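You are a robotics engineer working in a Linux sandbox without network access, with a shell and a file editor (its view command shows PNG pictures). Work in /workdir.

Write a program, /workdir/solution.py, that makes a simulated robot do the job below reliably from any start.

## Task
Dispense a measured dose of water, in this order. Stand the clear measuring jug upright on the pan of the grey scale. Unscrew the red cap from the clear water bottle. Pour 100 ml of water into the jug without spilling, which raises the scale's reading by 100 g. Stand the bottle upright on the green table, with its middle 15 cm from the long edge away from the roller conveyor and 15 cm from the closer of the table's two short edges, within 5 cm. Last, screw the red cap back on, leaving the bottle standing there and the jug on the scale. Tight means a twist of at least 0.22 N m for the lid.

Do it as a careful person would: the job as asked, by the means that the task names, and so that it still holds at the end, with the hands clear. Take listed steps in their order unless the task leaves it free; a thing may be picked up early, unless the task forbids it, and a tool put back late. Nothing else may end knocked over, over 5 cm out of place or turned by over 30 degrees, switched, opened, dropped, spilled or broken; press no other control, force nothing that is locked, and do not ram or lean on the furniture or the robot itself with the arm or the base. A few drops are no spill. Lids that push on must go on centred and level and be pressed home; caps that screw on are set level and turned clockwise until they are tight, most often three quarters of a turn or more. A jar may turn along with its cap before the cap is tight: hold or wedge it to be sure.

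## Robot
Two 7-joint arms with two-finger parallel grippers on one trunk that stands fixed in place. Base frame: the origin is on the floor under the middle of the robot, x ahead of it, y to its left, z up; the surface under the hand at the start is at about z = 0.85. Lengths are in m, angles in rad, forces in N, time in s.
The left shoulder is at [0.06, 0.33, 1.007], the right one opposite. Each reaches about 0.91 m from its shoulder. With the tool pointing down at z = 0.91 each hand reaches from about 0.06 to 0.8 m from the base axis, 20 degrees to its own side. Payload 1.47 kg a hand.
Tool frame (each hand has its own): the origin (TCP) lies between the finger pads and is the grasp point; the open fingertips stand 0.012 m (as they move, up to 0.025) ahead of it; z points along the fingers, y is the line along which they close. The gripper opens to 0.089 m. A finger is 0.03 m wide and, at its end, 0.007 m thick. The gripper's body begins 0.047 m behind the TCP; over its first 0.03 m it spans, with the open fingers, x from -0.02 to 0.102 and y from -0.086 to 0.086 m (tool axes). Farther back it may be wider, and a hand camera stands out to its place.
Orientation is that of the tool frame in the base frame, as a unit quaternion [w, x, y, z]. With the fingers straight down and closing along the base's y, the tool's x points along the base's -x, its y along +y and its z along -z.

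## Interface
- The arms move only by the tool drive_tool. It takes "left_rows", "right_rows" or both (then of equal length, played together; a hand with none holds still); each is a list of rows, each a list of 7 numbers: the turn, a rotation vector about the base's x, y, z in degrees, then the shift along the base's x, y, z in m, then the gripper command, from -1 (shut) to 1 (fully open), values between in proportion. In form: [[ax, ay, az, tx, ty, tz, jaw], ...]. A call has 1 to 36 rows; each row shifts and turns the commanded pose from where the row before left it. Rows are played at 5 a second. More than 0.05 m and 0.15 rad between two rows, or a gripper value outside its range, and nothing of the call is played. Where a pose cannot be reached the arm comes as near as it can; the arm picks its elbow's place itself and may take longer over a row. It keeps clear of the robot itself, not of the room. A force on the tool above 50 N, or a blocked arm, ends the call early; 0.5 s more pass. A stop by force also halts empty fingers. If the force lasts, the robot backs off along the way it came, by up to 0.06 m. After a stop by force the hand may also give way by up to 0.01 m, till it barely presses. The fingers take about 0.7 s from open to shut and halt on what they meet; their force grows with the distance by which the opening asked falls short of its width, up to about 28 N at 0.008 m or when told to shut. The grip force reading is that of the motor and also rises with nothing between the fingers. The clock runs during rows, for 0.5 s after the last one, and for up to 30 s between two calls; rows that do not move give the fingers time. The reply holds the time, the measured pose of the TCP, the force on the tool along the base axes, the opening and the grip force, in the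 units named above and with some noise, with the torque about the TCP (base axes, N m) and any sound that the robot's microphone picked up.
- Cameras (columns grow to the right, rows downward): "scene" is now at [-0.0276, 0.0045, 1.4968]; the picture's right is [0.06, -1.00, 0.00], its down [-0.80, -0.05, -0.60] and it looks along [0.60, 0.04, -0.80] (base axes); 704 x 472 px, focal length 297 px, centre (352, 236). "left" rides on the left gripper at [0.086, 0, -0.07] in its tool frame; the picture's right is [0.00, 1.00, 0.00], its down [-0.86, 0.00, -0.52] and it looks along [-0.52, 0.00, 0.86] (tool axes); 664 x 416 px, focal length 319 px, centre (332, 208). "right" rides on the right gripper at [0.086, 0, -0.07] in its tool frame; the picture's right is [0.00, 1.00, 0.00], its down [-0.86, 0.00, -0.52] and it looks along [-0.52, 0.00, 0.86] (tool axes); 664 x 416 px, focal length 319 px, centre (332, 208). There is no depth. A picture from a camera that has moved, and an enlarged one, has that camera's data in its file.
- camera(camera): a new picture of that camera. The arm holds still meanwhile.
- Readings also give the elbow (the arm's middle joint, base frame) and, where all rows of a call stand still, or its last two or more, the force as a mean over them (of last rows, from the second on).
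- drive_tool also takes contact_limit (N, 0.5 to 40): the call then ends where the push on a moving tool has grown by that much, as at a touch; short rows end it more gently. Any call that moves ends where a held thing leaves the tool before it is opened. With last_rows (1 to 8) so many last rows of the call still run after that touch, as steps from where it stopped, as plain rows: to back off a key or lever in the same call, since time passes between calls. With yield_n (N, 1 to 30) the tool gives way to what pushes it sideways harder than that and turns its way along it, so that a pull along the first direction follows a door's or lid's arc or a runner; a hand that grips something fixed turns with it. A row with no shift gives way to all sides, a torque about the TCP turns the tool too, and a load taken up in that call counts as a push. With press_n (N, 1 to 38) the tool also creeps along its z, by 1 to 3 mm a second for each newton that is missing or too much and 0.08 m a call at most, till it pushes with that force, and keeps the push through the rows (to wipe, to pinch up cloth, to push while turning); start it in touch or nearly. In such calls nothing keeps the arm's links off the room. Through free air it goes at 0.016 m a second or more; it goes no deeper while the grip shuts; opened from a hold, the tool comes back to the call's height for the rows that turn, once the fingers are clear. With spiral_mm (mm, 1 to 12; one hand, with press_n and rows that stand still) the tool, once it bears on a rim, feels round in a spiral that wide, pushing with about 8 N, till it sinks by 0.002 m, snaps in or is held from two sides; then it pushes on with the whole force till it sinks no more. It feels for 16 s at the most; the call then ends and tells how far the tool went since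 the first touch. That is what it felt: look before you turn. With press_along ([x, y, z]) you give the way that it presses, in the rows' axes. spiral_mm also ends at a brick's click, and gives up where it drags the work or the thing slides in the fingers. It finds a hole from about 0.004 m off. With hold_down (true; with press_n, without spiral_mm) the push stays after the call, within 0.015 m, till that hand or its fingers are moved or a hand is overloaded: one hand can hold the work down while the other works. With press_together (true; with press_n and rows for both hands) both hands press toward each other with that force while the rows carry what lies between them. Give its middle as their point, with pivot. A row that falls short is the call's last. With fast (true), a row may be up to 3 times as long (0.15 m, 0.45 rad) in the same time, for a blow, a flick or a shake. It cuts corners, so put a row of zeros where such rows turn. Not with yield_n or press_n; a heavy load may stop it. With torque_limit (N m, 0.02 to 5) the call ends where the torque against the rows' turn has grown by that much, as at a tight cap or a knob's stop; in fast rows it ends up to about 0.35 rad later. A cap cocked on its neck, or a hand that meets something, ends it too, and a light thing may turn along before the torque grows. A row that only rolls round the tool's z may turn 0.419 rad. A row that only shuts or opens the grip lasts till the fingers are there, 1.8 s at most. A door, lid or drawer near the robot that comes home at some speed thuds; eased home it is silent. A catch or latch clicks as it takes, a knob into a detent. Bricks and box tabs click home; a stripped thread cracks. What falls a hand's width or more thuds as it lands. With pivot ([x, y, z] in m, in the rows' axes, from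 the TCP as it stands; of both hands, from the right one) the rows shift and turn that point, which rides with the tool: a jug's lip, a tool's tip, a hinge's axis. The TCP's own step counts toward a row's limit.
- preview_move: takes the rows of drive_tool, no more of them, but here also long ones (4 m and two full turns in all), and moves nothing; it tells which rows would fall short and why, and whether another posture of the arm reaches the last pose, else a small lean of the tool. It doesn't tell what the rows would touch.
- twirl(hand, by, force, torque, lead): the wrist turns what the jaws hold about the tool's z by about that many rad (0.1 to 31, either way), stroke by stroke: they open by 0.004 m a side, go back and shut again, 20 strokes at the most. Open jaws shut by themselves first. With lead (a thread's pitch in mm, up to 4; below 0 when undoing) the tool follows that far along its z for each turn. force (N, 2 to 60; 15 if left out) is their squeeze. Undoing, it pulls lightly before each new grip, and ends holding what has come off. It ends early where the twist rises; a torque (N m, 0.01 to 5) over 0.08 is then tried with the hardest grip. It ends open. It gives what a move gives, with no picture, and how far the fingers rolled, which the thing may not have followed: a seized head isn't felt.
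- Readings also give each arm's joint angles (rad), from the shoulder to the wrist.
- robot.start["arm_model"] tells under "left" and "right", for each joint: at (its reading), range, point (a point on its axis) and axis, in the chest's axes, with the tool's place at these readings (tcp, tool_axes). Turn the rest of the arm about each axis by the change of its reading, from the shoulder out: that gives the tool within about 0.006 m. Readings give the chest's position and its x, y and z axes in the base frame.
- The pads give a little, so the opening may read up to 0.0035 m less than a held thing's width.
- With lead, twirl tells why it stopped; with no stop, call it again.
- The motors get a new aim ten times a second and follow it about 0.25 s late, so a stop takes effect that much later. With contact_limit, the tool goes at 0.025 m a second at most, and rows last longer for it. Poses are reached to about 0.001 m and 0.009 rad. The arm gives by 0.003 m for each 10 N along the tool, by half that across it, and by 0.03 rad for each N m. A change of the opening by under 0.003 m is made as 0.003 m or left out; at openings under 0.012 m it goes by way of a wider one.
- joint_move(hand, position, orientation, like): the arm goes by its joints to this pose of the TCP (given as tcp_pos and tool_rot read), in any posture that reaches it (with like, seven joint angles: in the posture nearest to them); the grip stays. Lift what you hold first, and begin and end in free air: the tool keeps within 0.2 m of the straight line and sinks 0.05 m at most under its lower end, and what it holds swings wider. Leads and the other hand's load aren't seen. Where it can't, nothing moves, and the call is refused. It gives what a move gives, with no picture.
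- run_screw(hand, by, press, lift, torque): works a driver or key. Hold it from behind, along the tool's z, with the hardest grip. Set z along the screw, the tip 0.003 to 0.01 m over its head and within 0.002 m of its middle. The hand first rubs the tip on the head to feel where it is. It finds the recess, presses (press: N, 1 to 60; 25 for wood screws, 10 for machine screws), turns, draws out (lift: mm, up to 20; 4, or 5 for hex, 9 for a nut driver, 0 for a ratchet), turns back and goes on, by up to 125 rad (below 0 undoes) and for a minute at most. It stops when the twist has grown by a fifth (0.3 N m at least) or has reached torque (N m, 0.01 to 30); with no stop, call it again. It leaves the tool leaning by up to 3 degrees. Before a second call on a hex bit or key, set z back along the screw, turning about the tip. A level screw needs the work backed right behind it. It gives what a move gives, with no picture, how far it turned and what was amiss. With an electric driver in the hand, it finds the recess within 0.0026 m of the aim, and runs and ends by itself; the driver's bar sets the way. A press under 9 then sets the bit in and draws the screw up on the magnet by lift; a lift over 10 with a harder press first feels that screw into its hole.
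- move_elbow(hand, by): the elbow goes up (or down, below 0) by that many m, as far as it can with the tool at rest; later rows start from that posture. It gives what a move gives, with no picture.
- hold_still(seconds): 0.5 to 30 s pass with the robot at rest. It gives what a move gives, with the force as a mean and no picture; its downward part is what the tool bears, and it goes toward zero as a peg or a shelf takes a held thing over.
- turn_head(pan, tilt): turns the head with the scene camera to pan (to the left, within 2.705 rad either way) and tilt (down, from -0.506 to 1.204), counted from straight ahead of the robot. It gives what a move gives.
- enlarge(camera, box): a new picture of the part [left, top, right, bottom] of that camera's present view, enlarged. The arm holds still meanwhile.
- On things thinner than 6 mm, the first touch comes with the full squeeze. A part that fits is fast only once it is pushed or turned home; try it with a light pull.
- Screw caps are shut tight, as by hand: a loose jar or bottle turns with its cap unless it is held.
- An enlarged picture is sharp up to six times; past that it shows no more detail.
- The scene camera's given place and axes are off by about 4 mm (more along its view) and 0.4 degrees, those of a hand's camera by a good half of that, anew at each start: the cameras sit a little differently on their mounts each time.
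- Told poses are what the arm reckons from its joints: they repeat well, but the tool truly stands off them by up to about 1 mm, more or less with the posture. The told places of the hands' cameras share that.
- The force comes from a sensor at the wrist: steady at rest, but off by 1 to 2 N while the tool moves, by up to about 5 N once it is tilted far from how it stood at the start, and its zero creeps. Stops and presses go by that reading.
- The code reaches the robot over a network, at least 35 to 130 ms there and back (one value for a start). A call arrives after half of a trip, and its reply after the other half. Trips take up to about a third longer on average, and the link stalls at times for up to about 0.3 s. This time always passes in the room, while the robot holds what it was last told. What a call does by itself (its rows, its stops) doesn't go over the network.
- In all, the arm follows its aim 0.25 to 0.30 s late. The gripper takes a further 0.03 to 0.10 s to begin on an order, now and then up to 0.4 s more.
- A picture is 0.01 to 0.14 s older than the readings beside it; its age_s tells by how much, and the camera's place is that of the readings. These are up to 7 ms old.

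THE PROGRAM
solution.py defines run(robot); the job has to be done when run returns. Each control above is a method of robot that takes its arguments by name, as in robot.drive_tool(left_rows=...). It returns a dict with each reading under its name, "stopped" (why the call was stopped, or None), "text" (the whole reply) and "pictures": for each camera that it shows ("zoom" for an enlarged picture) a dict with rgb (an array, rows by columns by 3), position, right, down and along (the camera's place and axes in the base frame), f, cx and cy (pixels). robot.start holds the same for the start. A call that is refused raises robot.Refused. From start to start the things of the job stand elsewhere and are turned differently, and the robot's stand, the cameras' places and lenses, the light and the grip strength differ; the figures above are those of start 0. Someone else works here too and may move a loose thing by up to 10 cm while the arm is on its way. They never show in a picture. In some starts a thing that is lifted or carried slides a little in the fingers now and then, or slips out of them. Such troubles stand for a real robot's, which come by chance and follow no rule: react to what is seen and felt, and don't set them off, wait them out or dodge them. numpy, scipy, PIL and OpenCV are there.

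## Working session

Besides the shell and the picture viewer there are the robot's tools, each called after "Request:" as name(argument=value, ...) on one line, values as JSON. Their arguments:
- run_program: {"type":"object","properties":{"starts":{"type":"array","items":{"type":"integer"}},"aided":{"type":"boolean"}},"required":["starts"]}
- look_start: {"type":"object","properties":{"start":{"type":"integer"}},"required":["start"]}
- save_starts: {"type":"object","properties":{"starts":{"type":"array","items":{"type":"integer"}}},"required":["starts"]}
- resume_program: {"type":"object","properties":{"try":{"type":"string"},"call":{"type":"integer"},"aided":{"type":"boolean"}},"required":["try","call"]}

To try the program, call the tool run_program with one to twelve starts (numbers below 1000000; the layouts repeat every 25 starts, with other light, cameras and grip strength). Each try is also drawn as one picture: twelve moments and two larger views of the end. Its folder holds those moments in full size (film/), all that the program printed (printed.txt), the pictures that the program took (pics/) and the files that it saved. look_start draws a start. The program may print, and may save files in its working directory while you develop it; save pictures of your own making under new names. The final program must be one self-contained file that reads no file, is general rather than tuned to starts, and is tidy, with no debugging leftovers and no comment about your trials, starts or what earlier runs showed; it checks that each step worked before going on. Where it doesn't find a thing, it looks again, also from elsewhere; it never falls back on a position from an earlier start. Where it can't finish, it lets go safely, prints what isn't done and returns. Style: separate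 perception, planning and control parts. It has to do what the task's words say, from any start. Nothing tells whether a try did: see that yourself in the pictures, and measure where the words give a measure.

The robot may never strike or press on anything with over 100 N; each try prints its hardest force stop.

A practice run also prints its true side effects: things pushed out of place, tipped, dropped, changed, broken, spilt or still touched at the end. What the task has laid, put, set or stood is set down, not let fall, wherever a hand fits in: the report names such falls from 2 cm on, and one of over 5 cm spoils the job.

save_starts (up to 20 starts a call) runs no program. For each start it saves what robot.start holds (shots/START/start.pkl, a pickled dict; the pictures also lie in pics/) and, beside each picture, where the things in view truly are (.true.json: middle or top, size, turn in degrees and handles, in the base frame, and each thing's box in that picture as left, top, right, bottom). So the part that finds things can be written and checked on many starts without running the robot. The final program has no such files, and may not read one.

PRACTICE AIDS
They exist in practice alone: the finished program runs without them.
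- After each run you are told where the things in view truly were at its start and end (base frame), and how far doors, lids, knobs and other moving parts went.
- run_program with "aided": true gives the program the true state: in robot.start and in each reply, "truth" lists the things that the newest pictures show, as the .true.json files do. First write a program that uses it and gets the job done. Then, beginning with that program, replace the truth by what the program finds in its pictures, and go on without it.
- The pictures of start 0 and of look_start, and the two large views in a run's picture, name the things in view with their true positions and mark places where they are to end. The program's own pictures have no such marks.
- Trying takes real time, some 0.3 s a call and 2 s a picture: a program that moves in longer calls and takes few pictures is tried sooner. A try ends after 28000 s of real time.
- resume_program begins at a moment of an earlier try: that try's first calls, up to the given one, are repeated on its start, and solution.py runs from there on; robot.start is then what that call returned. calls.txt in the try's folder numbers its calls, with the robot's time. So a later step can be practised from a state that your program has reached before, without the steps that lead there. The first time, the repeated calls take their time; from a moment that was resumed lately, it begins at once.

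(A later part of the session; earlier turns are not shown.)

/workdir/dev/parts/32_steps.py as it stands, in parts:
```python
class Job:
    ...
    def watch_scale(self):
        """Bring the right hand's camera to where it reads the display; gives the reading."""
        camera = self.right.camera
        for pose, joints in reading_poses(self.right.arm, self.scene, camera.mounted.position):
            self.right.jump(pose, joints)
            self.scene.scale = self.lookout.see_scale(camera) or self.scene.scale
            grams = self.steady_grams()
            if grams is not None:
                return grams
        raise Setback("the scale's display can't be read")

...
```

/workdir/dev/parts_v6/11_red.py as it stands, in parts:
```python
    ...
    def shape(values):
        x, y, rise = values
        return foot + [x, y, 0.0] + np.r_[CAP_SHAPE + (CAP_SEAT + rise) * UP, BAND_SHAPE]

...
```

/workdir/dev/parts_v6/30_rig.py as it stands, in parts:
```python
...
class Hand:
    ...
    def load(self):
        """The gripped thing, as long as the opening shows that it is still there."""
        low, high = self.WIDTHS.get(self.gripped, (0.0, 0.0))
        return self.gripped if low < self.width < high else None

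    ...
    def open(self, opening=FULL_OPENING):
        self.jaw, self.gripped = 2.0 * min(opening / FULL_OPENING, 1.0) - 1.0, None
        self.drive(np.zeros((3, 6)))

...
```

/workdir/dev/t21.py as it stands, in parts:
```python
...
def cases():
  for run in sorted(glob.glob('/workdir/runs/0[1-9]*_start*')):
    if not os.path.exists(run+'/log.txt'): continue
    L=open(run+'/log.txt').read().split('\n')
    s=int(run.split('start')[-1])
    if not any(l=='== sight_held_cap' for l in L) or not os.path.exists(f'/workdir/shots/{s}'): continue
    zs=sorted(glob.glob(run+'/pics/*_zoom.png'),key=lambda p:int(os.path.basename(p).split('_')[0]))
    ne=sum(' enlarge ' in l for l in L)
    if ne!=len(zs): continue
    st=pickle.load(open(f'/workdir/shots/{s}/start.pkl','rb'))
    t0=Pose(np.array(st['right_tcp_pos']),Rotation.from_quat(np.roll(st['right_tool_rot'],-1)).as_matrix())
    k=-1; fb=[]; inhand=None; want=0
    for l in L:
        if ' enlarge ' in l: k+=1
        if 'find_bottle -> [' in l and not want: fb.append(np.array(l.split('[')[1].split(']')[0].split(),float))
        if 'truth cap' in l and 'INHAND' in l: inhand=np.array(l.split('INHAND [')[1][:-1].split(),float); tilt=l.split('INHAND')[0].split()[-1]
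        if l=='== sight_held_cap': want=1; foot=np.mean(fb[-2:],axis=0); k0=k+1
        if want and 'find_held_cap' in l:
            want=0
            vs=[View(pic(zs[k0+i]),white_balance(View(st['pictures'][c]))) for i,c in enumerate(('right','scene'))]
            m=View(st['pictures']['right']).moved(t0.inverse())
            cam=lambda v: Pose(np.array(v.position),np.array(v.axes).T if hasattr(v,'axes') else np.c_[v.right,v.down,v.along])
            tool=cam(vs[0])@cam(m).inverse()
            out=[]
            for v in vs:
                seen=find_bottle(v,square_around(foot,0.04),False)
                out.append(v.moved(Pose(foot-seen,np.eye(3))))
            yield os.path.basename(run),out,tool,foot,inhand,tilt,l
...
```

Request:
run_program(starts=[512,513,514,515,516,517,518,519,520,521,522,523])

```text
start 512: the program ran to its end; ended at 474 s after 305 calls; force stops 0; side effects: none; picture: runs/050_start512/film.png
truly, at the start (base frame, m): measuring jug middle [0.429, 0.183, 0.922], turned 103.0 degrees; kitchen scale pan top [0.65, 0.052, 0.868], turned 180.0 degrees; deionised water bottle middle [0.414, -0.15, 0.971], turned 124.0 degrees; deburring table top [0.45, 0.18, 0.85], turned 180.0 degrees; lid middle [0.414, -0.15, 1.085], turned 124.0 degrees; kitchen scale tare button middle [0.595, 0.156, 0.869], slid to -0.0 (shut 0.0, open 0.002)
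truly, at the end (base frame, m): measuring jug middle [0.64, 0.064, 0.94], turned 154.0 degrees; kitchen scale pan top [0.65, 0.052, 0.868], turned 180.0 degrees; deionised water bottle middle [0.432, -0.142, 0.971], turned 126.0 degrees; deburring table top [0.45, 0.18, 0.85], turned 180.0 degrees; lid middle [0.432, -0.142, 1.086], turned 23.0 degrees
truly, parts that move: kitchen scale tare button slides from 0 (shut) to 2 (open) mm: -0 at the start, -0 to -0 on the way, -0 at the end; abrasive disc turns from 0 (shut) to 360 (open) degrees: 0 at the start, 0 to 0 on the way, 0 at the end; deburrer switch turns from 0 (shut) to 60 (open) degrees: 0 at the start, 0 to 0 on the way, 0 at the end
Poured 99 g.
All steps are done.

start 513: the program ran to its end; ended at 656 s after 424 calls; force stops 0; side effects: none; picture: runs/050_start513/film.png
truly, at the start (base frame, m): measuring jug middle [0.455, 0.203, 0.922], turned -176.0 degrees; kitchen scale pan top [0.65, 0.052, 0.868], turned 180.0 degrees; deionised water bottle middle [0.395, -0.02, 0.971], turned -77.0 degrees; deburring table top [0.45, 0.18, 0.85], turned 180.0 degrees; lid middle [0.395, -0.02, 1.085], turned -77.0 degrees; kitchen scale tare button middle [0.595, 0.156, 0.869], slid to -0.0 (shut 0.0, open 0.002); silver tube sample middle [0.491, 0.448, 0.87], turned -83.0 degrees
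truly, at the end (base frame, m): measuring jug middle [0.648, 0.047, 0.94], turned -172.0 degrees; kitchen scale pan top [0.65, 0.052, 0.868], turned 180.0 degrees; deionised water bottle middle [0.442, -0.148, 0.971], turned -97.0 degrees; deburring table top [0.45, 0.18, 0.85], turned 180.0 degrees; lid middle [0.442, -0.148, 1.086], turned 177.0 degrees
truly, parts that move: kitchen scale tare button slides from 0 (shut) to 2 (open) mm: -0 at the start, -0 to -0 on the way, -0 at the end; abrasive disc turns from 0 (shut) to 360 (open) degrees: 0 at the start, 0 to 0 on the way, 0 at the end; deburrer switch turns from 0 (shut) to 60 (open) degrees: 0 at the start, 0 to 0 on the way, 0 at the end
Trying again: the bottle doesn't hang on the left hand.
Poured 100 g.
Trying again: the bottle has slipped or met something.
All steps are done.

start 514: the program ran to its end; ended at 492 s after 318 calls; force stops 0; side effects: none; picture: runs/050_start514/film.png
truly, at the start (base frame, m): measuring jug middle [0.496, 0.166, 0.922], turned 48.0 degrees; kitchen scale pan top [0.7, 0.052, 0.868], turned 180.0 degrees; deionised water bottle middle [0.454, -0.219, 0.971], turned -18.0 degrees; deburring table top [0.5, 0.18, 0.85], turned 180.0 degrees; lid middle [0.454, -0.219, 1.085], turned -18.0 degrees
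truly, at the end (base frame, m): measuring jug middle [0.711, 0.061, 0.94], turned 29.0 degrees; kitchen scale pan top [0.7, 0.052, 0.868], turned 180.0 degrees; deionised water bottle middle [0.488, -0.149, 0.971], turned -11.0 degrees; deburring table top [0.5, 0.18, 0.85], turned 180.0 degrees; lid middle [0.488, -0.149, 1.086], turned -119.0 degrees
truly, parts that move: kitchen scale tare button slides from 0 (shut) to 2 (open) mm: -0 at the start, -0 to -0 on the way, -0 at the end; abrasive disc turns from 0 (shut) to 360 (open) degrees: 0 at the start, 0 to 0 on the way, 0 at the end
Poured 100 g.
All steps are done.

start 515: the program ran to its end; ended at 497 s after 324 calls; force stops 0; side effects: none; picture: runs/050_start515/film.png
truly, at the start (base frame, m): measuring jug middle [0.492, 0.174, 0.922], turned 13.0 degrees; kitchen scale pan top [0.6, -0.048, 0.868], turned 180.0 degrees; deionised water bottle middle [0.344, -0.045, 0.971], turned 96.0 degrees; deburring table top [0.4, 0.08, 0.85], turned -180.0 degrees; lid middle [0.344, -0.045, 1.085], turned 95.0 degrees
truly, at the end (base frame, m): measuring jug middle [0.62, -0.043, 0.94], turned 0.0 degrees; kitchen scale pan top [0.6, -0.048, 0.868], turned -180.0 degrees; deionised water bottle middle [0.394, -0.244, 0.971], turned 86.0 degrees; deburring table top [0.4, 0.08, 0.85], turned -180.0 degrees; lid middle [0.394, -0.244, 1.086], turned -20.0 degrees; silver tube sample middle [0.441, 0.348, 0.87], turned -83.0 degrees; silver tube sample middle [0.48, 0.443, 0.87], turned -92.0 degrees
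truly, parts that move: kitchen scale tare button slides from 0 (shut) to 2 (open) mm: -0 at the start, -0 to -0 on the way, -0 at the end; abrasive disc turns from 0 (shut) to 360 (open) degrees: 0 at the start, 0 to 0 on the way, 0 at the end; deburrer switch turns from 0 (shut) to 60 (open) degrees: 0 at the start, 0 to 0 on the way, 0 at the end
Poured 100 g.
All steps are done.

start 516: the program ran to its end; ended at 540 s after 344 calls; force stops 0; side effects: none; picture: runs/050_start516/film.png
truly, at the start (base frame, m): measuring jug middle [0.368, 0.047, 0.922], turned -165.0 degrees; kitchen scale pan top [0.65, 0.002, 0.868], turned 180.0 degrees; deionised water bottle middle [0.426, -0.21, 0.971], turned 144.0 degrees; deburring table top [0.45, 0.13, 0.85], turned -180.0 degrees; lid middle [0.426, -0.21, 1.085], turned 144.0 degrees
truly, at the end (base frame, m): measuring jug middle [0.643, -0.005, 0.94], turned -159.0 degrees; kitchen scale pan top [0.65, 0.002, 0.868], turned -180.0 degrees; deionised water bottle middle [0.447, -0.211, 0.971], turned 140.0 degrees; deburring table top [0.45, 0.13, 0.85], turned -180.0 degrees; lid middle [0.447, -0.211, 1.086], turned 40.0 degrees
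truly, parts that move: kitchen scale tare button slides from 0 (shut) to 2 (open) mm: -0 at the start, -0 to -0 on the way, -0 at the end; abrasive disc turns from 0 (shut) to 360 (open) degrees: 0 at the start, 0 to 0 on the way, 0 at the end; deburrer switch turns from 0 (shut) to 60 (open) degrees: 0 at the start, 0 to 0 on the way, 0 at the end
Trying again: the jug has slipped or met something.
Poured 100 g.
All steps are done.

start 517: the program ran to its end; ended at 486 s after 304 calls; force stops 0; side effects: none; picture: runs/050_start517/film.png
truly, at the start (base frame, m): measuring jug middle [0.35, 0.09, 0.922], turned -158.0 degrees; kitchen scale pan top [0.6, 0.052, 0.868], turned 180.0 degrees; deionised water bottle middle [0.391, -0.079, 0.971], turned -58.0 degrees; deburring table top [0.4, 0.18, 0.85], turned 180.0 degrees; lid middle [0.391, -0.079, 1.085], turned -58.0 degrees; kitchen scale tare button middle [0.545, 0.156, 0.869], slid to -0.0 (shut 0.0, open 0.002); kitchen scale middle [0.6, 0.07, 0.859], turned 180.0 degrees
truly, at the end (base frame, m): measuring jug middle [0.589, 0.049, 0.94], turned -159.0 degrees; kitchen scale pan top [0.6, 0.052, 0.868], turned 180.0 degrees; deionised water bottle middle [0.388, -0.153, 0.971], turned -63.0 degrees; deburring table top [0.4, 0.18, 0.85], turned 180.0 degrees; lid middle [0.388, -0.153, 1.086], turned -163.0 degrees; silver tube sample middle [0.441, 0.448, 0.87], turned -83.0 degrees
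truly, parts that move: kitchen scale tare button slides from 0 (shut) to 2 (open) mm: -0 at the start, -0 to -0 on the way, -0 at the end; abrasive disc turns from 0 (shut) to 360 (open) degrees: 0 at the start, 0 to 0 on the way, 0 at the end; deburrer switch turns from 0 (shut) to 60 (open) degrees: 0 at the start, 0 to 0 on the way, 0 at the end
Poured 99 g.
All steps are done.

start 518: the program ran to its end; ended at 491 s after 313 calls; force stops 0; side effects: none; picture: runs/050_start518/film.png
truly, at the start (base frame, m): measuring jug middle [0.384, 0.248, 0.922], turned -167.0 degrees; kitchen scale pan top [0.65, 0.002, 0.868], turned 180.0 degrees; deionised water bottle middle [0.432, -0.128, 0.971], turned -162.0 degrees; deburring table top [0.45, 0.13, 0.85], turned -180.0 degrees; lid middle [0.432, -0.128, 1.085], turned -162.0 degrees; kitchen scale tare button middle [0.595, 0.106, 0.869], slid to -0.0 (shut 0.0, open 0.002); silver tube sample middle [0.491, 0.398, 0.87], turned -83.0 degrees
truly, at the end (base frame, m): measuring jug middle [0.637, 0.003, 0.94], turned -180.0 degrees; kitchen scale pan top [0.65, 0.002, 0.868], turned 180.0 degrees; deionised water bottle middle [0.443, -0.199, 0.971], turned -165.0 degrees; deburring table top [0.45, 0.13, 0.85], turned -180.0 degrees; lid middle [0.443, -0.199, 1.086], turned 93.0 degrees
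truly, parts that move: kitchen scale tare button slides from 0 (shut) to 2 (open) mm: -0 at the start, -0 to -0 on the way, -0 at the end; deburrer switch turns from 0 (shut) to 60 (open) degrees: 0 at the start, 0 to 0 on the way, 0 at the end; abrasive disc turns from 0 (shut) to 360 (open) degrees: 0 at the start, 0 to 0 on the way, 0 at the end
Poured 99 g.
All steps are done.

start 519: the program ran to its end; ended at 518 s after 325 calls; force stops 0; side effects: none; picture: runs/050_start519/film.png
truly, at the start (base frame, m): measuring jug middle [0.424, 0.098, 0.922], turned -125.0 degrees; kitchen scale pan top [0.65, -0.048, 0.868], turned 180.0 degrees; deionised water bottle middle [0.484, -0.147, 0.971], turned 4.0 degrees; deburring table top [0.45, 0.08, 0.85], turned 180.0 degrees; lid middle [0.484, -0.147, 1.085], turned 4.0 degrees; kitchen scale tare button middle [0.595, 0.056, 0.869], slid to -0.0 (shut 0.0, open 0.002); kitchen scale middle [0.65, -0.03, 0.859], turned 180.0 degrees
truly, at the end (base frame, m): measuring jug middle [0.641, -0.055, 0.94], turned 174.0 degrees; kitchen scale pan top [0.65, -0.048, 0.868], turned 180.0 degrees; deionised water bottle middle [0.434, -0.26, 0.971], turned -10.0 degrees; deburring table top [0.45, 0.08, 0.85], turned 180.0 degrees; lid middle [0.434, -0.26, 1.086], turned -120.0 degrees
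truly, parts that move: kitchen scale tare button slides from 0 (shut) to 2 (open) mm: -0 at the start, -0 to -0 on the way, -0 at the end; abrasive disc turns from 0 (shut) to 360 (open) degrees: 0 at the start, 0 to 0 on the way, 0 at the end; deburrer switch turns from 0 (shut) to 60 (open) degrees: 0 at the start, 0 to 0 on the way, 0 at the end
Trying again: the jug has been moved.
Poured 99 g.
All steps are done.

start 520: the program ran to its end; ended at 589 s after 375 calls; force stops 0; side effects: none; picture: runs/050_start520/film.png
truly, at the start (base frame, m): measuring jug middle [0.427, 0.137, 0.922], turned 27.0 degrees; kitchen scale pan top [0.7, 0.002, 0.868], turned 180.0 degrees; deionised water bottle middle [0.427, -0.219, 0.971], turned -46.0 degrees; deburring table top [0.5, 0.13, 0.85], turned -180.0 degrees; lid middle [0.427, -0.219, 1.085], turned -46.0 degrees; kitchen scale tare button middle [0.645, 0.106, 0.869], slid to -0.0 (shut 0.0, open 0.002)
truly, at the end (base frame, m): measuring jug middle [0.71, 0.005, 0.94], turned 13.0 degrees; kitchen scale pan top [0.7, 0.002, 0.868], turned -180.0 degrees; deionised water bottle middle [0.491, -0.196, 0.971], turned -35.0 degrees; deburring table top [0.5, 0.13, 0.85], turned -180.0 degrees; lid middle [0.491, -0.196, 1.086], turned -159.0 degrees
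truly, parts that move: kitchen scale tare button slides from 0 (shut) to 2 (open) mm: -0 at the start, -0 to -0 on the way, -0 at the end; abrasive disc turns from 0 (shut) to 360 (open) degrees: 0 at the start, 0 to 0 on the way, 0 at the end
Trying again: the bottle has slipped or met something.
Poured 99 g.
All steps are done.

start 521: the program ran to its end; ended at 499 s after 318 calls; force stops 0; side effects: none; picture: runs/050_start521/film.png
truly, at the start (base frame, m): measuring jug middle [0.407, 0.203, 0.922], turned -8.0 degrees; kitchen scale pan top [0.65, -0.048, 0.868], turned 180.0 degrees; deionised water bottle middle [0.464, -0.25, 0.971], turned -15.0 degrees; deburring table top [0.45, 0.08, 0.85], turned 180.0 degrees; lid middle [0.464, -0.25, 1.085], turned -15.0 degrees; kitchen scale tare button middle [0.595, 0.056, 0.869], slid to -0.0 (shut 0.0, open 0.002); silver tube sample middle [0.491, 0.348, 0.87], turned -83.0 degrees
truly, at the end (base frame, m): measuring jug middle [0.667, -0.055, 0.94], turned -1.0 degrees; kitchen scale pan top [0.65, -0.048, 0.868], turned 180.0 degrees; deionised water bottle middle [0.437, -0.254, 0.971], turned -16.0 degrees; deburring table top [0.45, 0.08, 0.85], turned 180.0 degrees; lid middle [0.437, -0.254, 1.086], turned -129.0 degrees
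truly, parts that move: kitchen scale tare button slides from 0 (shut) to 2 (open) mm: -0 at the start, -0 to -0 on the way, -0 at the end; deburrer switch turns from 0 (shut) to 60 (open) degrees: 0 at the start, 0 to 0 on the way, 0 at the end; abrasive disc turns from 0 (shut) to 360 (open) degrees: 0 at the start, 0 to 0 on the way, 0 at the end
Poured 99 g.
All steps are done.

start 522: the program ran to its end; ended at 527 s after 325 calls; force stops 0; side effects: none; picture: runs/050_start522/film.png
truly, at the start (base frame, m): measuring jug middle [0.573, 0.248, 0.922], turned 42.0 degrees; kitchen scale pan top [0.7, 0.002, 0.868], turned 180.0 degrees; deionised water bottle middle [0.531, -0.191, 0.971], turned 108.0 degrees; deburring table top [0.5, 0.13, 0.85], turned -180.0 degrees; lid middle [0.531, -0.191, 1.085], turned 108.0 degrees; kitchen scale tare button middle [0.645, 0.106, 0.869], slid to -0.0 (shut 0.0, open 0.002)
truly, at the end (base frame, m): measuring jug middle [0.714, 0.006, 0.94], turned 27.0 degrees; kitchen scale pan top [0.7, 0.002, 0.868], turned -180.0 degrees; deionised water bottle middle [0.496, -0.202, 0.971], turned 105.0 degrees; deburring table top [0.5, 0.13, 0.85], turned -180.0 degrees; lid middle [0.496, -0.202, 1.086], turned 2.0 degrees
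truly, parts that move: kitchen scale tare button slides from 0 (shut) to 2 (open) mm: -0 at the start, -0 to -0 on the way, -0 at the end; deburrer switch turns from 0 (shut) to 60 (open) degrees: 0 at the start, 0 to 0 on the way, 0 at the end; abrasive disc turns from 0 (shut) to 360 (open) degrees: 0 at the start, 0 to 0 on the way, 0 at the end
Trying again: the jug has been moved.
Poured 99 g.
All steps are done.

start 523: the program ran to its end; ended at 501 s after 316 calls; force stops 0; side effects: none; picture: runs/050_start523/film.png
truly, at the start (base frame, m): measuring jug middle [0.39, 0.076, 0.922], turned 147.0 degrees; kitchen scale pan top [0.6, -0.048, 0.868], turned 180.0 degrees; deionised water bottle middle [0.458, -0.1, 0.971], turned -78.0 degrees; deburring table top [0.4, 0.08, 0.85], turned 180.0 degrees; lid middle [0.458, -0.1, 1.085], turned -78.0 degrees; kitchen scale tare button middle [0.545, 0.056, 0.869], slid to -0.0 (shut 0.0, open 0.002); kitchen scale middle [0.6, -0.03, 0.859], turned 180.0 degrees; silver tube sample middle [0.441, 0.348, 0.87], turned -83.0 degrees
truly, at the end (base frame, m): measuring jug middle [0.583, -0.043, 0.94], turned 150.0 degrees; kitchen scale pan top [0.6, -0.048, 0.868], turned 180.0 degrees; deionised water bottle middle [0.383, -0.247, 0.971], turned -92.0 degrees; deburring table top [0.4, 0.08, 0.85], turned 180.0 degrees; lid middle [0.383, -0.247, 1.086], turned 164.0 degrees; silver tube sample middle [0.441, 0.348, 0.87], turned -83.0 degrees; silver tube sample middle [0.48, 0.443, 0.87], turned -92.0 degrees
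truly, parts that move: kitchen scale tare button slides from 0 (shut) to 2 (open) mm: -0 at the start, -0 to -0 on the way, -0 at the end; abrasive disc turns from 0 (shut) to 360 (open) degrees: 0 at the start, 0 to 0 on the way, 0 at the end; deburrer switch turns from 0 (shut) to 60 (open) degrees: 0 at the start, 0 to 0 on the way, 0 at the end
Poured 99 g.
All steps are done.
```

View /workdir/runs/050_start513/film.png

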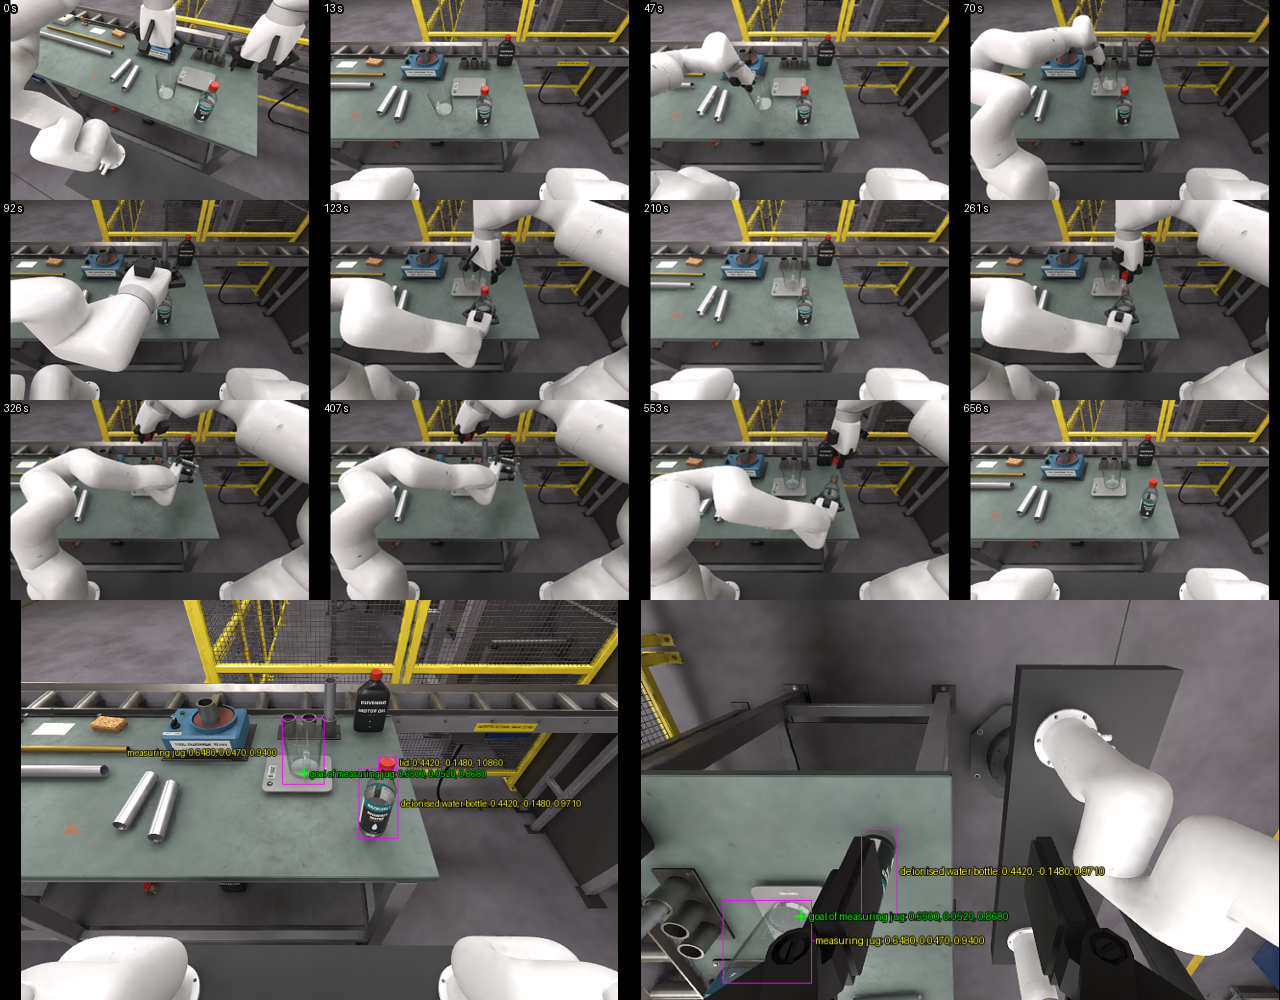

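```bash
cd /workdir; cat > dev/disp.py <<'E'
import sys,glob,json,cv2,numpy as np
# first display picture of the right hand, and the head's last close-up of the scale
rows=[]
for d in sorted(glob.glob(f'/workdir/runs/{sys.argv[1]}_*')):
    zs=sorted(glob.glob(d+'/pics/*_zoom.png')); info=[json.load(open(z[:-4]+'.json')) for z in zs]
    hand=[z for z,j in zip(zs,info) if j['position'][0]>0.3 and j['position'][2]>1.33 and j['f']>1500]
    ims=[]
    for z in (hand[0],hand[-1],zs[-3]):
        im=cv2.imread(z); h,w=im.shape[:2]; m=min(h,w); im=im[(h-m)//2:(h+m)//2,(w-m)//2:(w+m)//2]
        ims.append(cv2.resize(im,(140,140),interpolation=cv2.INTER_AREA))
    t=np.hstack(ims); cv2.putText(t,d.split('start')[-1],(2,12),0,0.45,(0,255,255),1); rows.append(t)
while len(rows)%3: rows.append(np.zeros_like(rows[0]))
cv2.imwrite('/tmp/m.png',np.vstack([np.hstack(rows[i:i+3]) for i in range(0,len(rows),3)]))
E
python dev/disp.py 050
```

```text
(no output)
```

View /tmp/m.png

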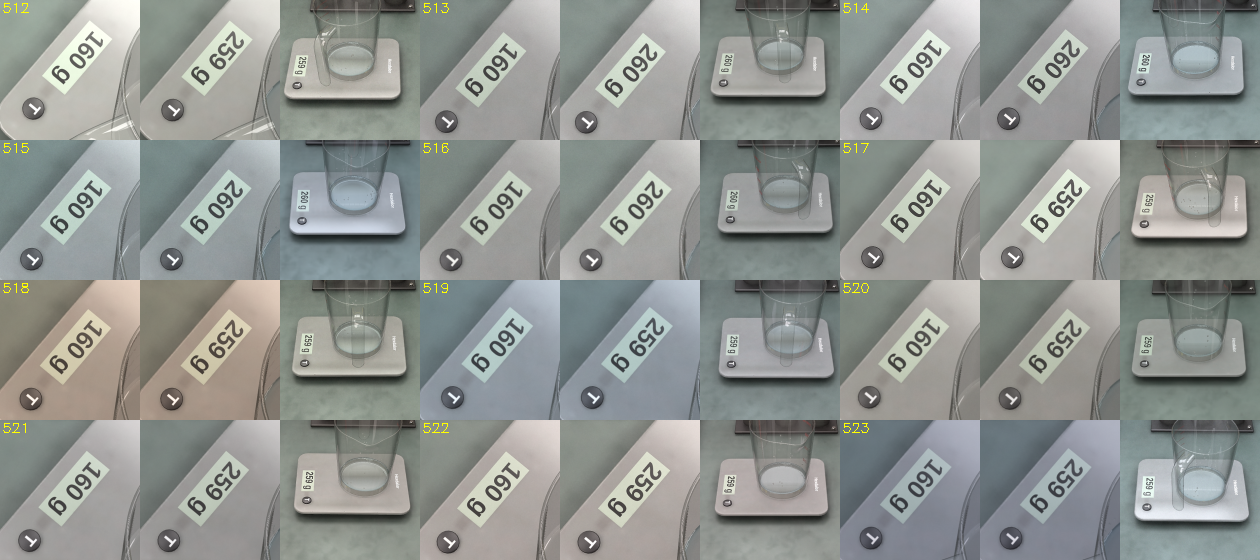

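```bash
cd /workdir; wc -l solution.py; cat dev/parts/*.py | wc -l; md5sum solution.py; diff -r dev/parts dev/parts_v6 && echo same; cat dev/build.sh; ls runs | tail -15
```

```text
2291 solution.py
2291
d965e0e65cf8cc77bcc98401d3d3425c  solution.py
same
#!/bin/bash
# build.sh [dev]
cd /workdir; cat dev/parts/*.py > solution.py; [ "$1" = dev ] && cat dev/devlog.py >> solution.py
python -m py_compile solution.py && wc -l solution.py
049_start703
049_start728
049_start753
050_start512
050_start513
050_start514
050_start515
050_start516
050_start517
050_start518
050_start519
050_start520
050_start521
050_start522
050_start523
```

Request:
run_program(starts=[800,801,802,803,804,805,806,807,808,809,810,811])

```text
start 800: the program ran to its end; ended at 519 s after 322 calls; force stops 0; side effects: none; picture: runs/051_start800/film.png
truly, at the start (base frame, m): measuring jug middle [0.284, 0.101, 0.922], turned 89.0 degrees; kitchen scale pan top [0.6, -0.048, 0.868], turned 180.0 degrees; deionised water bottle middle [0.43, -0.115, 0.971], turned 109.0 degrees; deburring table top [0.4, 0.08, 0.85], turned 180.0 degrees; lid middle [0.43, -0.115, 1.085], turned 109.0 degrees; kitchen scale tare button middle [0.545, 0.056, 0.869], slid to -0.0 (shut 0.0, open 0.002); kitchen scale middle [0.6, -0.03, 0.859], turned 180.0 degrees; silver tube sample middle [0.441, 0.348, 0.87], turned -83.0 degrees
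truly, at the end (base frame, m): measuring jug middle [0.619, -0.038, 0.94], turned 35.0 degrees; kitchen scale pan top [0.6, -0.048, 0.868], turned 180.0 degrees; deionised water bottle middle [0.391, -0.253, 0.971], turned 99.0 degrees; deburring table top [0.4, 0.08, 0.85], turned 180.0 degrees; lid middle [0.391, -0.253, 1.086], turned -6.0 degrees; silver tube sample middle [0.441, 0.348, 0.87], turned -83.0 degrees; silver tube sample middle [0.48, 0.443, 0.87], turned -92.0 degrees
truly, parts that move: kitchen scale tare button slides from 0 (shut) to 2 (open) mm: -0 at the start, -0 to -0 on the way, -0 at the end; abrasive disc turns from 0 (shut) to 360 (open) degrees: 0 at the start, 0 to 0 on the way, 0 at the end
Poured 99 g.
All steps are done.

start 801: the program ran to its end; ended at 485 s after 308 calls; force stops 0; side effects: none; picture: runs/051_start801/film.png
truly, at the start (base frame, m): measuring jug middle [0.405, 0.214, 0.922], turned -88.0 degrees; kitchen scale pan top [0.65, 0.052, 0.868], turned 180.0 degrees; deionised water bottle middle [0.386, -0.193, 0.971], turned 4.0 degrees; deburring table top [0.45, 0.18, 0.85], turned 180.0 degrees; lid middle [0.386, -0.193, 1.085], turned 4.0 degrees; kitchen scale tare button middle [0.595, 0.156, 0.869], slid to -0.0 (shut 0.0, open 0.002); kitchen scale middle [0.65, 0.07, 0.859], turned 180.0 degrees
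truly, at the end (base frame, m): measuring jug middle [0.665, 0.044, 0.94], turned -44.0 degrees; kitchen scale pan top [0.65, 0.052, 0.868], turned 180.0 degrees; deionised water bottle middle [0.442, -0.149, 0.971], turned 10.0 degrees; deburring table top [0.45, 0.18, 0.85], turned 180.0 degrees; lid middle [0.442, -0.149, 1.086], turned -100.0 degrees
truly, parts that move: kitchen scale tare button slides from 0 (shut) to 2 (open) mm: -0 at the start, -0 to -0 on the way, -0 at the end; abrasive disc turns from 0 (shut) to 360 (open) degrees: 0 at the start, 0 to 0 on the way, 0 at the end; deburrer switch turns from 0 (shut) to 60 (open) degrees: 0 at the start, 0 to 0 on the way, 0 at the end
Poured 100 g.
All steps are done.

start 802: the program ran to its end; ended at 491 s after 320 calls; force stops 0; side effects: none; picture: runs/051_start802/film.png
truly, at the start (base frame, m): measuring jug middle [0.405, 0.158, 0.922], turned 120.0 degrees; kitchen scale pan top [0.65, -0.048, 0.868], turned 180.0 degrees; deionised water bottle middle [0.457, -0.281, 0.971], turned 160.0 degrees; deburring table top [0.45, 0.08, 0.85], turned 180.0 degrees; lid middle [0.457, -0.281, 1.085], turned 160.0 degrees; kitchen scale tare button middle [0.595, 0.056, 0.869], slid to -0.0 (shut 0.0, open 0.002); kitchen scale middle [0.65, -0.03, 0.859], turned 180.0 degrees
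truly, at the end (base frame, m): measuring jug middle [0.645, -0.038, 0.94], turned 156.0 degrees; kitchen scale pan top [0.65, -0.048, 0.868], turned 180.0 degrees; deionised water bottle middle [0.445, -0.244, 0.971], turned 160.0 degrees; deburring table top [0.45, 0.08, 0.85], turned 180.0 degrees; lid middle [0.445, -0.244, 1.086], turned 39.0 degrees
truly, parts that move: kitchen scale tare button slides from 0 (shut) to 2 (open) mm: -0 at the start, -0 to -0 on the way, -0 at the end; abrasive disc turns from 0 (shut) to 360 (open) degrees: 0 at the start, 0 to 0 on the way, 0 at the end; deburrer switch turns from 0 (shut) to 60 (open) degrees: 0 at the start, 0 to 0 on the way, 0 at the end
Poured 99 g.
All steps are done.

start 803: the program ran to its end; ended at 575 s after 357 calls; force stops 0; side effects: none; picture: runs/051_start803/film.png
truly, at the start (base frame, m): measuring jug middle [0.497, 0.177, 0.898], turned 137.0 degrees; kitchen scale pan top [0.65, 0.002, 0.868], turned 180.0 degrees; deionised water bottle middle [0.441, -0.013, 0.971], turned -136.0 degrees; deburring table top [0.45, 0.13, 0.85], turned 180.0 degrees; lid middle [0.441, -0.013, 1.085], turned -136.0 degrees; silver tube sample middle [0.491, 0.398, 0.87], turned -83.0 degrees
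truly, at the end (base frame, m): measuring jug middle [0.654, 0.0, 0.94], turned -149.0 degrees; kitchen scale pan top [0.65, 0.002, 0.868], turned 180.0 degrees; deionised water bottle middle [0.448, -0.2, 0.971], turned -158.0 degrees; deburring table top [0.45, 0.13, 0.85], turned 180.0 degrees; lid middle [0.448, -0.2, 1.086], turned 116.0 degrees
truly, parts that move: kitchen scale tare button slides from 0 (shut) to 2 (open) mm: -0 at the start, -0 to -0 on the way, -0 at the end; abrasive disc turns from 0 (shut) to 360 (open) degrees: 0 at the start, 0 to 0 on the way, 0 at the end; deburrer switch turns from 0 (shut) to 60 (open) degrees: 0 at the start, 0 to 0 on the way, 0 at the end
Poured 100 g.
All steps are done.

start 804: the program ran to its end; ended at 542 s after 369 calls; force stops 0; side effects: none; picture: runs/051_start804/film.png
truly, at the start (base frame, m): measuring jug middle [0.423, 0.158, 0.922], turned -60.0 degrees; kitchen scale pan top [0.7, 0.002, 0.868], turned 180.0 degrees; deionised water bottle middle [0.491, -0.1, 0.971], turned 99.0 degrees; deburring table top [0.5, 0.13, 0.85], turned 180.0 degrees; lid middle [0.491, -0.1, 1.085], turned 99.0 degrees
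truly, at the end (base frame, m): measuring jug middle [0.702, -0.005, 0.94], turned -49.0 degrees; kitchen scale pan top [0.7, 0.002, 0.868], turned 180.0 degrees; deionised water bottle middle [0.484, -0.197, 0.971], turned 84.0 degrees; deburring table top [0.5, 0.13, 0.85], turned 180.0 degrees; lid middle [0.484, -0.197, 1.086], turned -10.0 degrees
truly, parts that move: kitchen scale tare button slides from 0 (shut) to 2 (open) mm: -0 at the start, -0 to -0 on the way, -0 at the end; abrasive disc turns from 0 (shut) to 360 (open) degrees: 0 at the start, 0 to 0 on the way, 0 at the end; deburrer switch turns from 0 (shut) to 60 (open) degrees: 0 at the start, 0 to 0 on the way, 0 at the end
Poured 100 g.
All steps are done.

start 805: the program ran to its end; ended at 503 s after 314 calls; force stops 0; side effects: none; picture: runs/051_start805/film.png
truly, at the start (base frame, m): measuring jug middle [0.38, 0.174, 0.922], turned 24.0 degrees; kitchen scale pan top [0.65, 0.002, 0.868], turned 180.0 degrees; deionised water bottle middle [0.458, -0.206, 0.971], turned 74.0 degrees; deburring table top [0.45, 0.13, 0.85], turned -180.0 degrees; lid middle [0.458, -0.206, 1.085], turned 74.0 degrees; kitchen scale tare button middle [0.595, 0.106, 0.869], slid to -0.0 (shut 0.0, open 0.002)
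truly, at the end (base frame, m): measuring jug middle [0.656, 0.009, 0.94], turned 29.0 degrees; kitchen scale pan top [0.65, 0.002, 0.868], turned -180.0 degrees; deionised water bottle middle [0.442, -0.193, 0.971], turned 74.0 degrees; deburring table top [0.45, 0.13, 0.85], turned -180.0 degrees; lid middle [0.442, -0.193, 1.086], turned -32.0 degrees
truly, parts that move: kitchen scale tare button slides from 0 (shut) to 2 (open) mm: -0 at the start, -0 to -0 on the way, -0 at the end; abrasive disc turns from 0 (shut) to 360 (open) degrees: 0 at the start, 0 to 0 on the way, 0 at the end
Poured 99 g.
All steps are done.

start 806: the program ran to its end; ended at 497 s after 321 calls; force stops 0; side effects: none; picture: runs/051_start806/film.png
truly, at the start (base frame, m): measuring jug middle [0.451, 0.164, 0.922], turned -12.0 degrees; kitchen scale pan top [0.65, 0.052, 0.868], turned 180.0 degrees; deionised water bottle middle [0.48, -0.088, 0.971], turned -25.0 degrees; deburring table top [0.45, 0.18, 0.85], turned 180.0 degrees; lid middle [0.48, -0.088, 1.085], turned -25.0 degrees; kitchen scale tare button middle [0.595, 0.156, 0.869], slid to -0.0 (shut 0.0, open 0.002)
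truly, at the end (base frame, m): measuring jug middle [0.669, 0.053, 0.94], turned -13.0 degrees; kitchen scale pan top [0.65, 0.052, 0.868], turned 180.0 degrees; deionised water bottle middle [0.442, -0.149, 0.971], turned -36.0 degrees; deburring table top [0.45, 0.18, 0.85], turned 180.0 degrees; lid middle [0.442, -0.149, 1.086], turned -129.0 degrees
truly, parts that move: kitchen scale tare button slides from 0 (shut) to 2 (open) mm: -0 at the start, -0 to -0 on the way, -0 at the end; abrasive disc turns from 0 (shut) to 360 (open) degrees: 0 at the start, 0 to 0 on the way, 0 at the end
Poured 99 g.
All steps are done.

start 807: the program ran to its end; ended at 606 s after 383 calls; force stops 0; side effects: none; picture: runs/051_start807/film.png
truly, at the start (base frame, m): measuring jug middle [0.582, 0.245, 0.922], turned -95.0 degrees; kitchen scale pan top [0.65, 0.002, 0.868], turned 180.0 degrees; deionised water bottle middle [0.474, -0.086, 0.971], turned 178.0 degrees; deburring table top [0.45, 0.13, 0.85], turned -180.0 degrees; lid middle [0.474, -0.086, 1.085], turned 178.0 degrees; silver tube sample middle [0.491, 0.398, 0.87], turned -83.0 degrees; kitchen scale tare button middle [0.595, 0.106, 0.869], slid to -0.0 (shut 0.0, open 0.002)
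truly, at the end (base frame, m): measuring jug middle [0.645, -0.009, 0.94], turned -148.0 degrees; kitchen scale pan top [0.65, 0.002, 0.868], turned -180.0 degrees; deionised water bottle middle [0.444, -0.208, 0.971], turned 175.0 degrees; deburring table top [0.45, 0.13, 0.85], turned -180.0 degrees; lid middle [0.444, -0.208, 1.086], turned 67.0 degrees
truly, parts that move: kitchen scale tare button slides from 0 (shut) to 2 (open) mm: -0 at the start, -0 to -0 on the way, -0 at the end; abrasive disc turns from 0 (shut) to 360 (open) degrees: 0 at the start, 0 to 0 on the way, 0 at the end; deburrer switch turns from 0 (shut) to 60 (open) degrees: 0 at the start, 0 to 0 on the way, 0 at the end
Trying again: the bottle has slipped or met something.
Poured 99 g.
All steps are done.

start 808: the program ran to its end; ended at 476 s after 311 calls; force stops 0; side effects: none; picture: runs/051_start808/film.png
truly, at the start (base frame, m): measuring jug middle [0.385, 0.074, 0.922], turned 89.0 degrees; kitchen scale pan top [0.6, 0.002, 0.868], turned 180.0 degrees; deionised water bottle middle [0.449, -0.227, 0.971], turned 60.0 degrees; deburring table top [0.4, 0.13, 0.85], turned 180.0 degrees; lid middle [0.449, -0.227, 1.085], turned 60.0 degrees; kitchen scale tare button middle [0.545, 0.106, 0.869], slid to -0.0 (shut 0.0, open 0.002)
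truly, at the end (base frame, m): measuring jug middle [0.609, 0.006, 0.94], turned 30.0 degrees; kitchen scale pan top [0.6, 0.002, 0.868], turned 180.0 degrees; deionised water bottle middle [0.385, -0.205, 0.971], turned 57.0 degrees; deburring table top [0.4, 0.13, 0.85], turned 180.0 degrees; lid middle [0.385, -0.205, 1.086], turned -56.0 degrees; silver tube sample middle [0.441, 0.398, 0.87], turned -83.0 degrees; silver tube sample middle [0.48, 0.493, 0.87], turned -92.0 degrees
truly, parts that move: kitchen scale tare button slides from 0 (shut) to 2 (open) mm: -0 at the start, -0 to -0 on the way, -0 at the end; abrasive disc turns from 0 (shut) to 360 (open) degrees: 0 at the start, 0 to 0 on the way, 0 at the end; deburrer switch turns from 0 (shut) to 60 (open) degrees: 0 at the start, 0 to 0 on the way, 0 at the end
Poured 99 g.
All steps are done.

start 809: the program ran to its end; ended at 487 s after 305 calls; force stops 0; side effects: none; picture: runs/051_start809/film.png
truly, at the start (base frame, m): measuring jug middle [0.414, 0.248, 0.922], turned -140.0 degrees; kitchen scale pan top [0.65, 0.002, 0.868], turned 180.0 degrees; deionised water bottle middle [0.452, 0.013, 0.971], turned 45.0 degrees; deburring table top [0.45, 0.13, 0.85], turned 180.0 degrees; lid middle [0.452, 0.013, 1.085], turned 45.0 degrees; kitchen scale tare button middle [0.595, 0.106, 0.869], slid to -0.0 (shut 0.0, open 0.002)
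truly, at the end (base frame, m): measuring jug middle [0.64, -0.001, 0.94], turned -167.0 degrees; kitchen scale pan top [0.65, 0.002, 0.868], turned 180.0 degrees; deionised water bottle middle [0.435, -0.198, 0.971], turned 22.0 degrees; deburring table top [0.45, 0.13, 0.85], turned 180.0 degrees; lid middle [0.435, -0.198, 1.086], turned -68.0 degrees
truly, parts that move: kitchen scale tare button slides from 0 (shut) to 2 (open) mm: -0 at the start, -0 to -0 on the way, -0 at the end; abrasive disc turns from 0 (shut) to 360 (open) degrees: 0 at the start, 0 to 0 on the way, 0 at the end; deburrer switch turns from 0 (shut) to 60 (open) degrees: 0 at the start, 0 to 0 on the way, 0 at the end
Poured 100 g.
All steps are done.

start 810: the program ran to its end; ended at 494 s after 314 calls; force stops 0; side effects: none; picture: runs/051_start810/film.png
truly, at the start (base frame, m): measuring jug middle [0.523, 0.226, 0.922], turned 4.0 degrees; kitchen scale pan top [0.7, -0.048, 0.868], turned 180.0 degrees; deionised water bottle middle [0.494, -0.309, 0.971], turned -81.0 degrees; deburring table top [0.5, 0.08, 0.85], turned -180.0 degrees; lid middle [0.494, -0.309, 1.085], turned -81.0 degrees
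truly, at the end (base frame, m): measuring jug middle [0.716, -0.049, 0.94], turned -18.0 degrees; kitchen scale pan top [0.7, -0.048, 0.868], turned -180.0 degrees; deionised water bottle middle [0.498, -0.25, 0.971], turned -77.0 degrees; deburring table top [0.5, 0.08, 0.85], turned -180.0 degrees; lid middle [0.498, -0.25, 1.086], turned 170.0 degrees
truly, parts that move: kitchen scale tare button slides from 0 (shut) to 2 (open) mm: -0 at the start, -0 to -0 on the way, -0 at the end; abrasive disc turns from 0 (shut) to 360 (open) degrees: 0 at the start, 0 to 0 on the way, 0 at the end; deburrer switch turns from 0 (shut) to 60 (open) degrees: 0 at the start, 0 to 0 on the way, 0 at the end
Poured 99 g.
All steps are done.

start 811: the program ran to its end; ended at 485 s after 318 calls; force stops 0; side effects: none; picture: runs/051_start811/film.png
truly, at the start (base frame, m): measuring jug middle [0.398, 0.229, 0.922], turned -55.0 degrees; kitchen scale pan top [0.65, 0.052, 0.868], turned 180.0 degrees; deionised water bottle middle [0.433, -0.089, 0.971], turned 61.0 degrees; deburring table top [0.45, 0.18, 0.85], turned -180.0 degrees; lid middle [0.433, -0.089, 1.085], turned 60.0 degrees
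truly, at the end (base frame, m): measuring jug middle [0.659, 0.043, 0.94], turned -50.0 degrees; kitchen scale pan top [0.65, 0.052, 0.868], turned 180.0 degrees; deionised water bottle middle [0.429, -0.149, 0.971], turned 54.0 degrees; deburring table top [0.45, 0.18, 0.85], turned -180.0 degrees; lid middle [0.429, -0.149, 1.086], turned -44.0 degrees
truly, parts that move: kitchen scale tare button slides from 0 (shut) to 2 (open) mm: -0 at the start, -0 to -0 on the way, -0 at the end; abrasive disc turns from 0 (shut) to 360 (open) degrees: 0 at the start, 0 to 0 on the way, 0 at the end; deburrer switch turns from 0 (shut) to 60 (open) degrees: 0 at the start, 0 to 0 on the way, 0 at the end
Poured 99 g.
All steps are done.
```

```bash
cd /workdir; cat dev/disp.py; python dev/disp.py 051; ls -la /tmp/m.png; for s in 800 801 802 803 804 805 806 807 808 809 810 811; do echo "== $s"; cat runs/051_start$s/printed.txt; grep -i twirl runs/051_start$s/calls.txt | tail -2 | cut -c1-300; done
```

```text
import sys,glob,json,cv2,numpy as np
# first display picture of the right hand, and the head's last close-up of the scale
rows=[]
for d in sorted(glob.glob(f'/workdir/runs/{sys.argv[1]}_*')):
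    zs=sorted(glob.glob(d+'/pics/*_zoom.png')); info=[json.load(open(z[:-4]+'.json')) for z in zs]
    hand=[z for z,j in zip(zs,info) if j['position'][0]>0.3 and j['position'][2]>1.33 and j['f']>1500]
    ims=[]
    for z in (hand[0],hand[-1],zs[-3]):
        im=cv2.imread(z); h,w=im.shape[:2]; m=min(h,w); im=im[(h-m)//2:(h+m)//2,(w-m)//2:(w+m)//2]
        ims.append(cv2.resize(im,(140,140),interpolation=cv2.INTER_AREA))
    t=np.hstack(ims); cv2.putText(t,d.split('start')[-1],(2,12),0,0.45,(0,255,255),1); rows.append(t)
while len(rows)%3: rows.append(np.zeros_like(rows[0]))
cv2.imwrite('/tmp/m.png',np.vstack([np.hstack(rows[i:i+3]) for i in range(0,len(rows),3)]))
-rw-r--r-- 1 agent agent 999627 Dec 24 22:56 /tmp/m.png
== 800
Poured 99 g.
All steps are done.
95 189.8 s twirl
308 500.9 s twirl
== 801
Poured 100 g.
All steps are done.
92 181.8 s twirl
294 467.9 s twirl
== 802
Poured 99 g.
All steps are done.
92 178.1 s twirl
306 473.3 s twirl
== 803
Poured 100 g.
All steps are done.
135 247.2 s twirl
343 557.9 s twirl
== 804
Poured 100 g.
All steps are done.
89 180.5 s twirl
355 524.0 s twirl
== 805
Poured 99 g.
All steps are done.
92 178.4 s twirl
300 485.9 s twirl
== 806
Poured 99 g.
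All steps are done.
92 177.9 s twirl
307 480.3 s twirl
== 807
Trying again: the bottle has slipped or met something.
Poured 99 g.
All steps are done.
92 181.1 s twirl
369 587.7 s twirl
== 808
Poured 99 g.
All steps are done.
92 174.0 s twirl
297 458.9 s twirl
== 809
Poured 100 g.
All steps are done.
93 182.6 s twirl
291 470.0 s twirl
== 810
Poured 99 g.
All steps are done.
92 183.1 s twirl
300 476.7 s twirl
== 811
Poured 99 g.
All steps are done.
92 176.7 s twirl
304 467.6 s twirl
```

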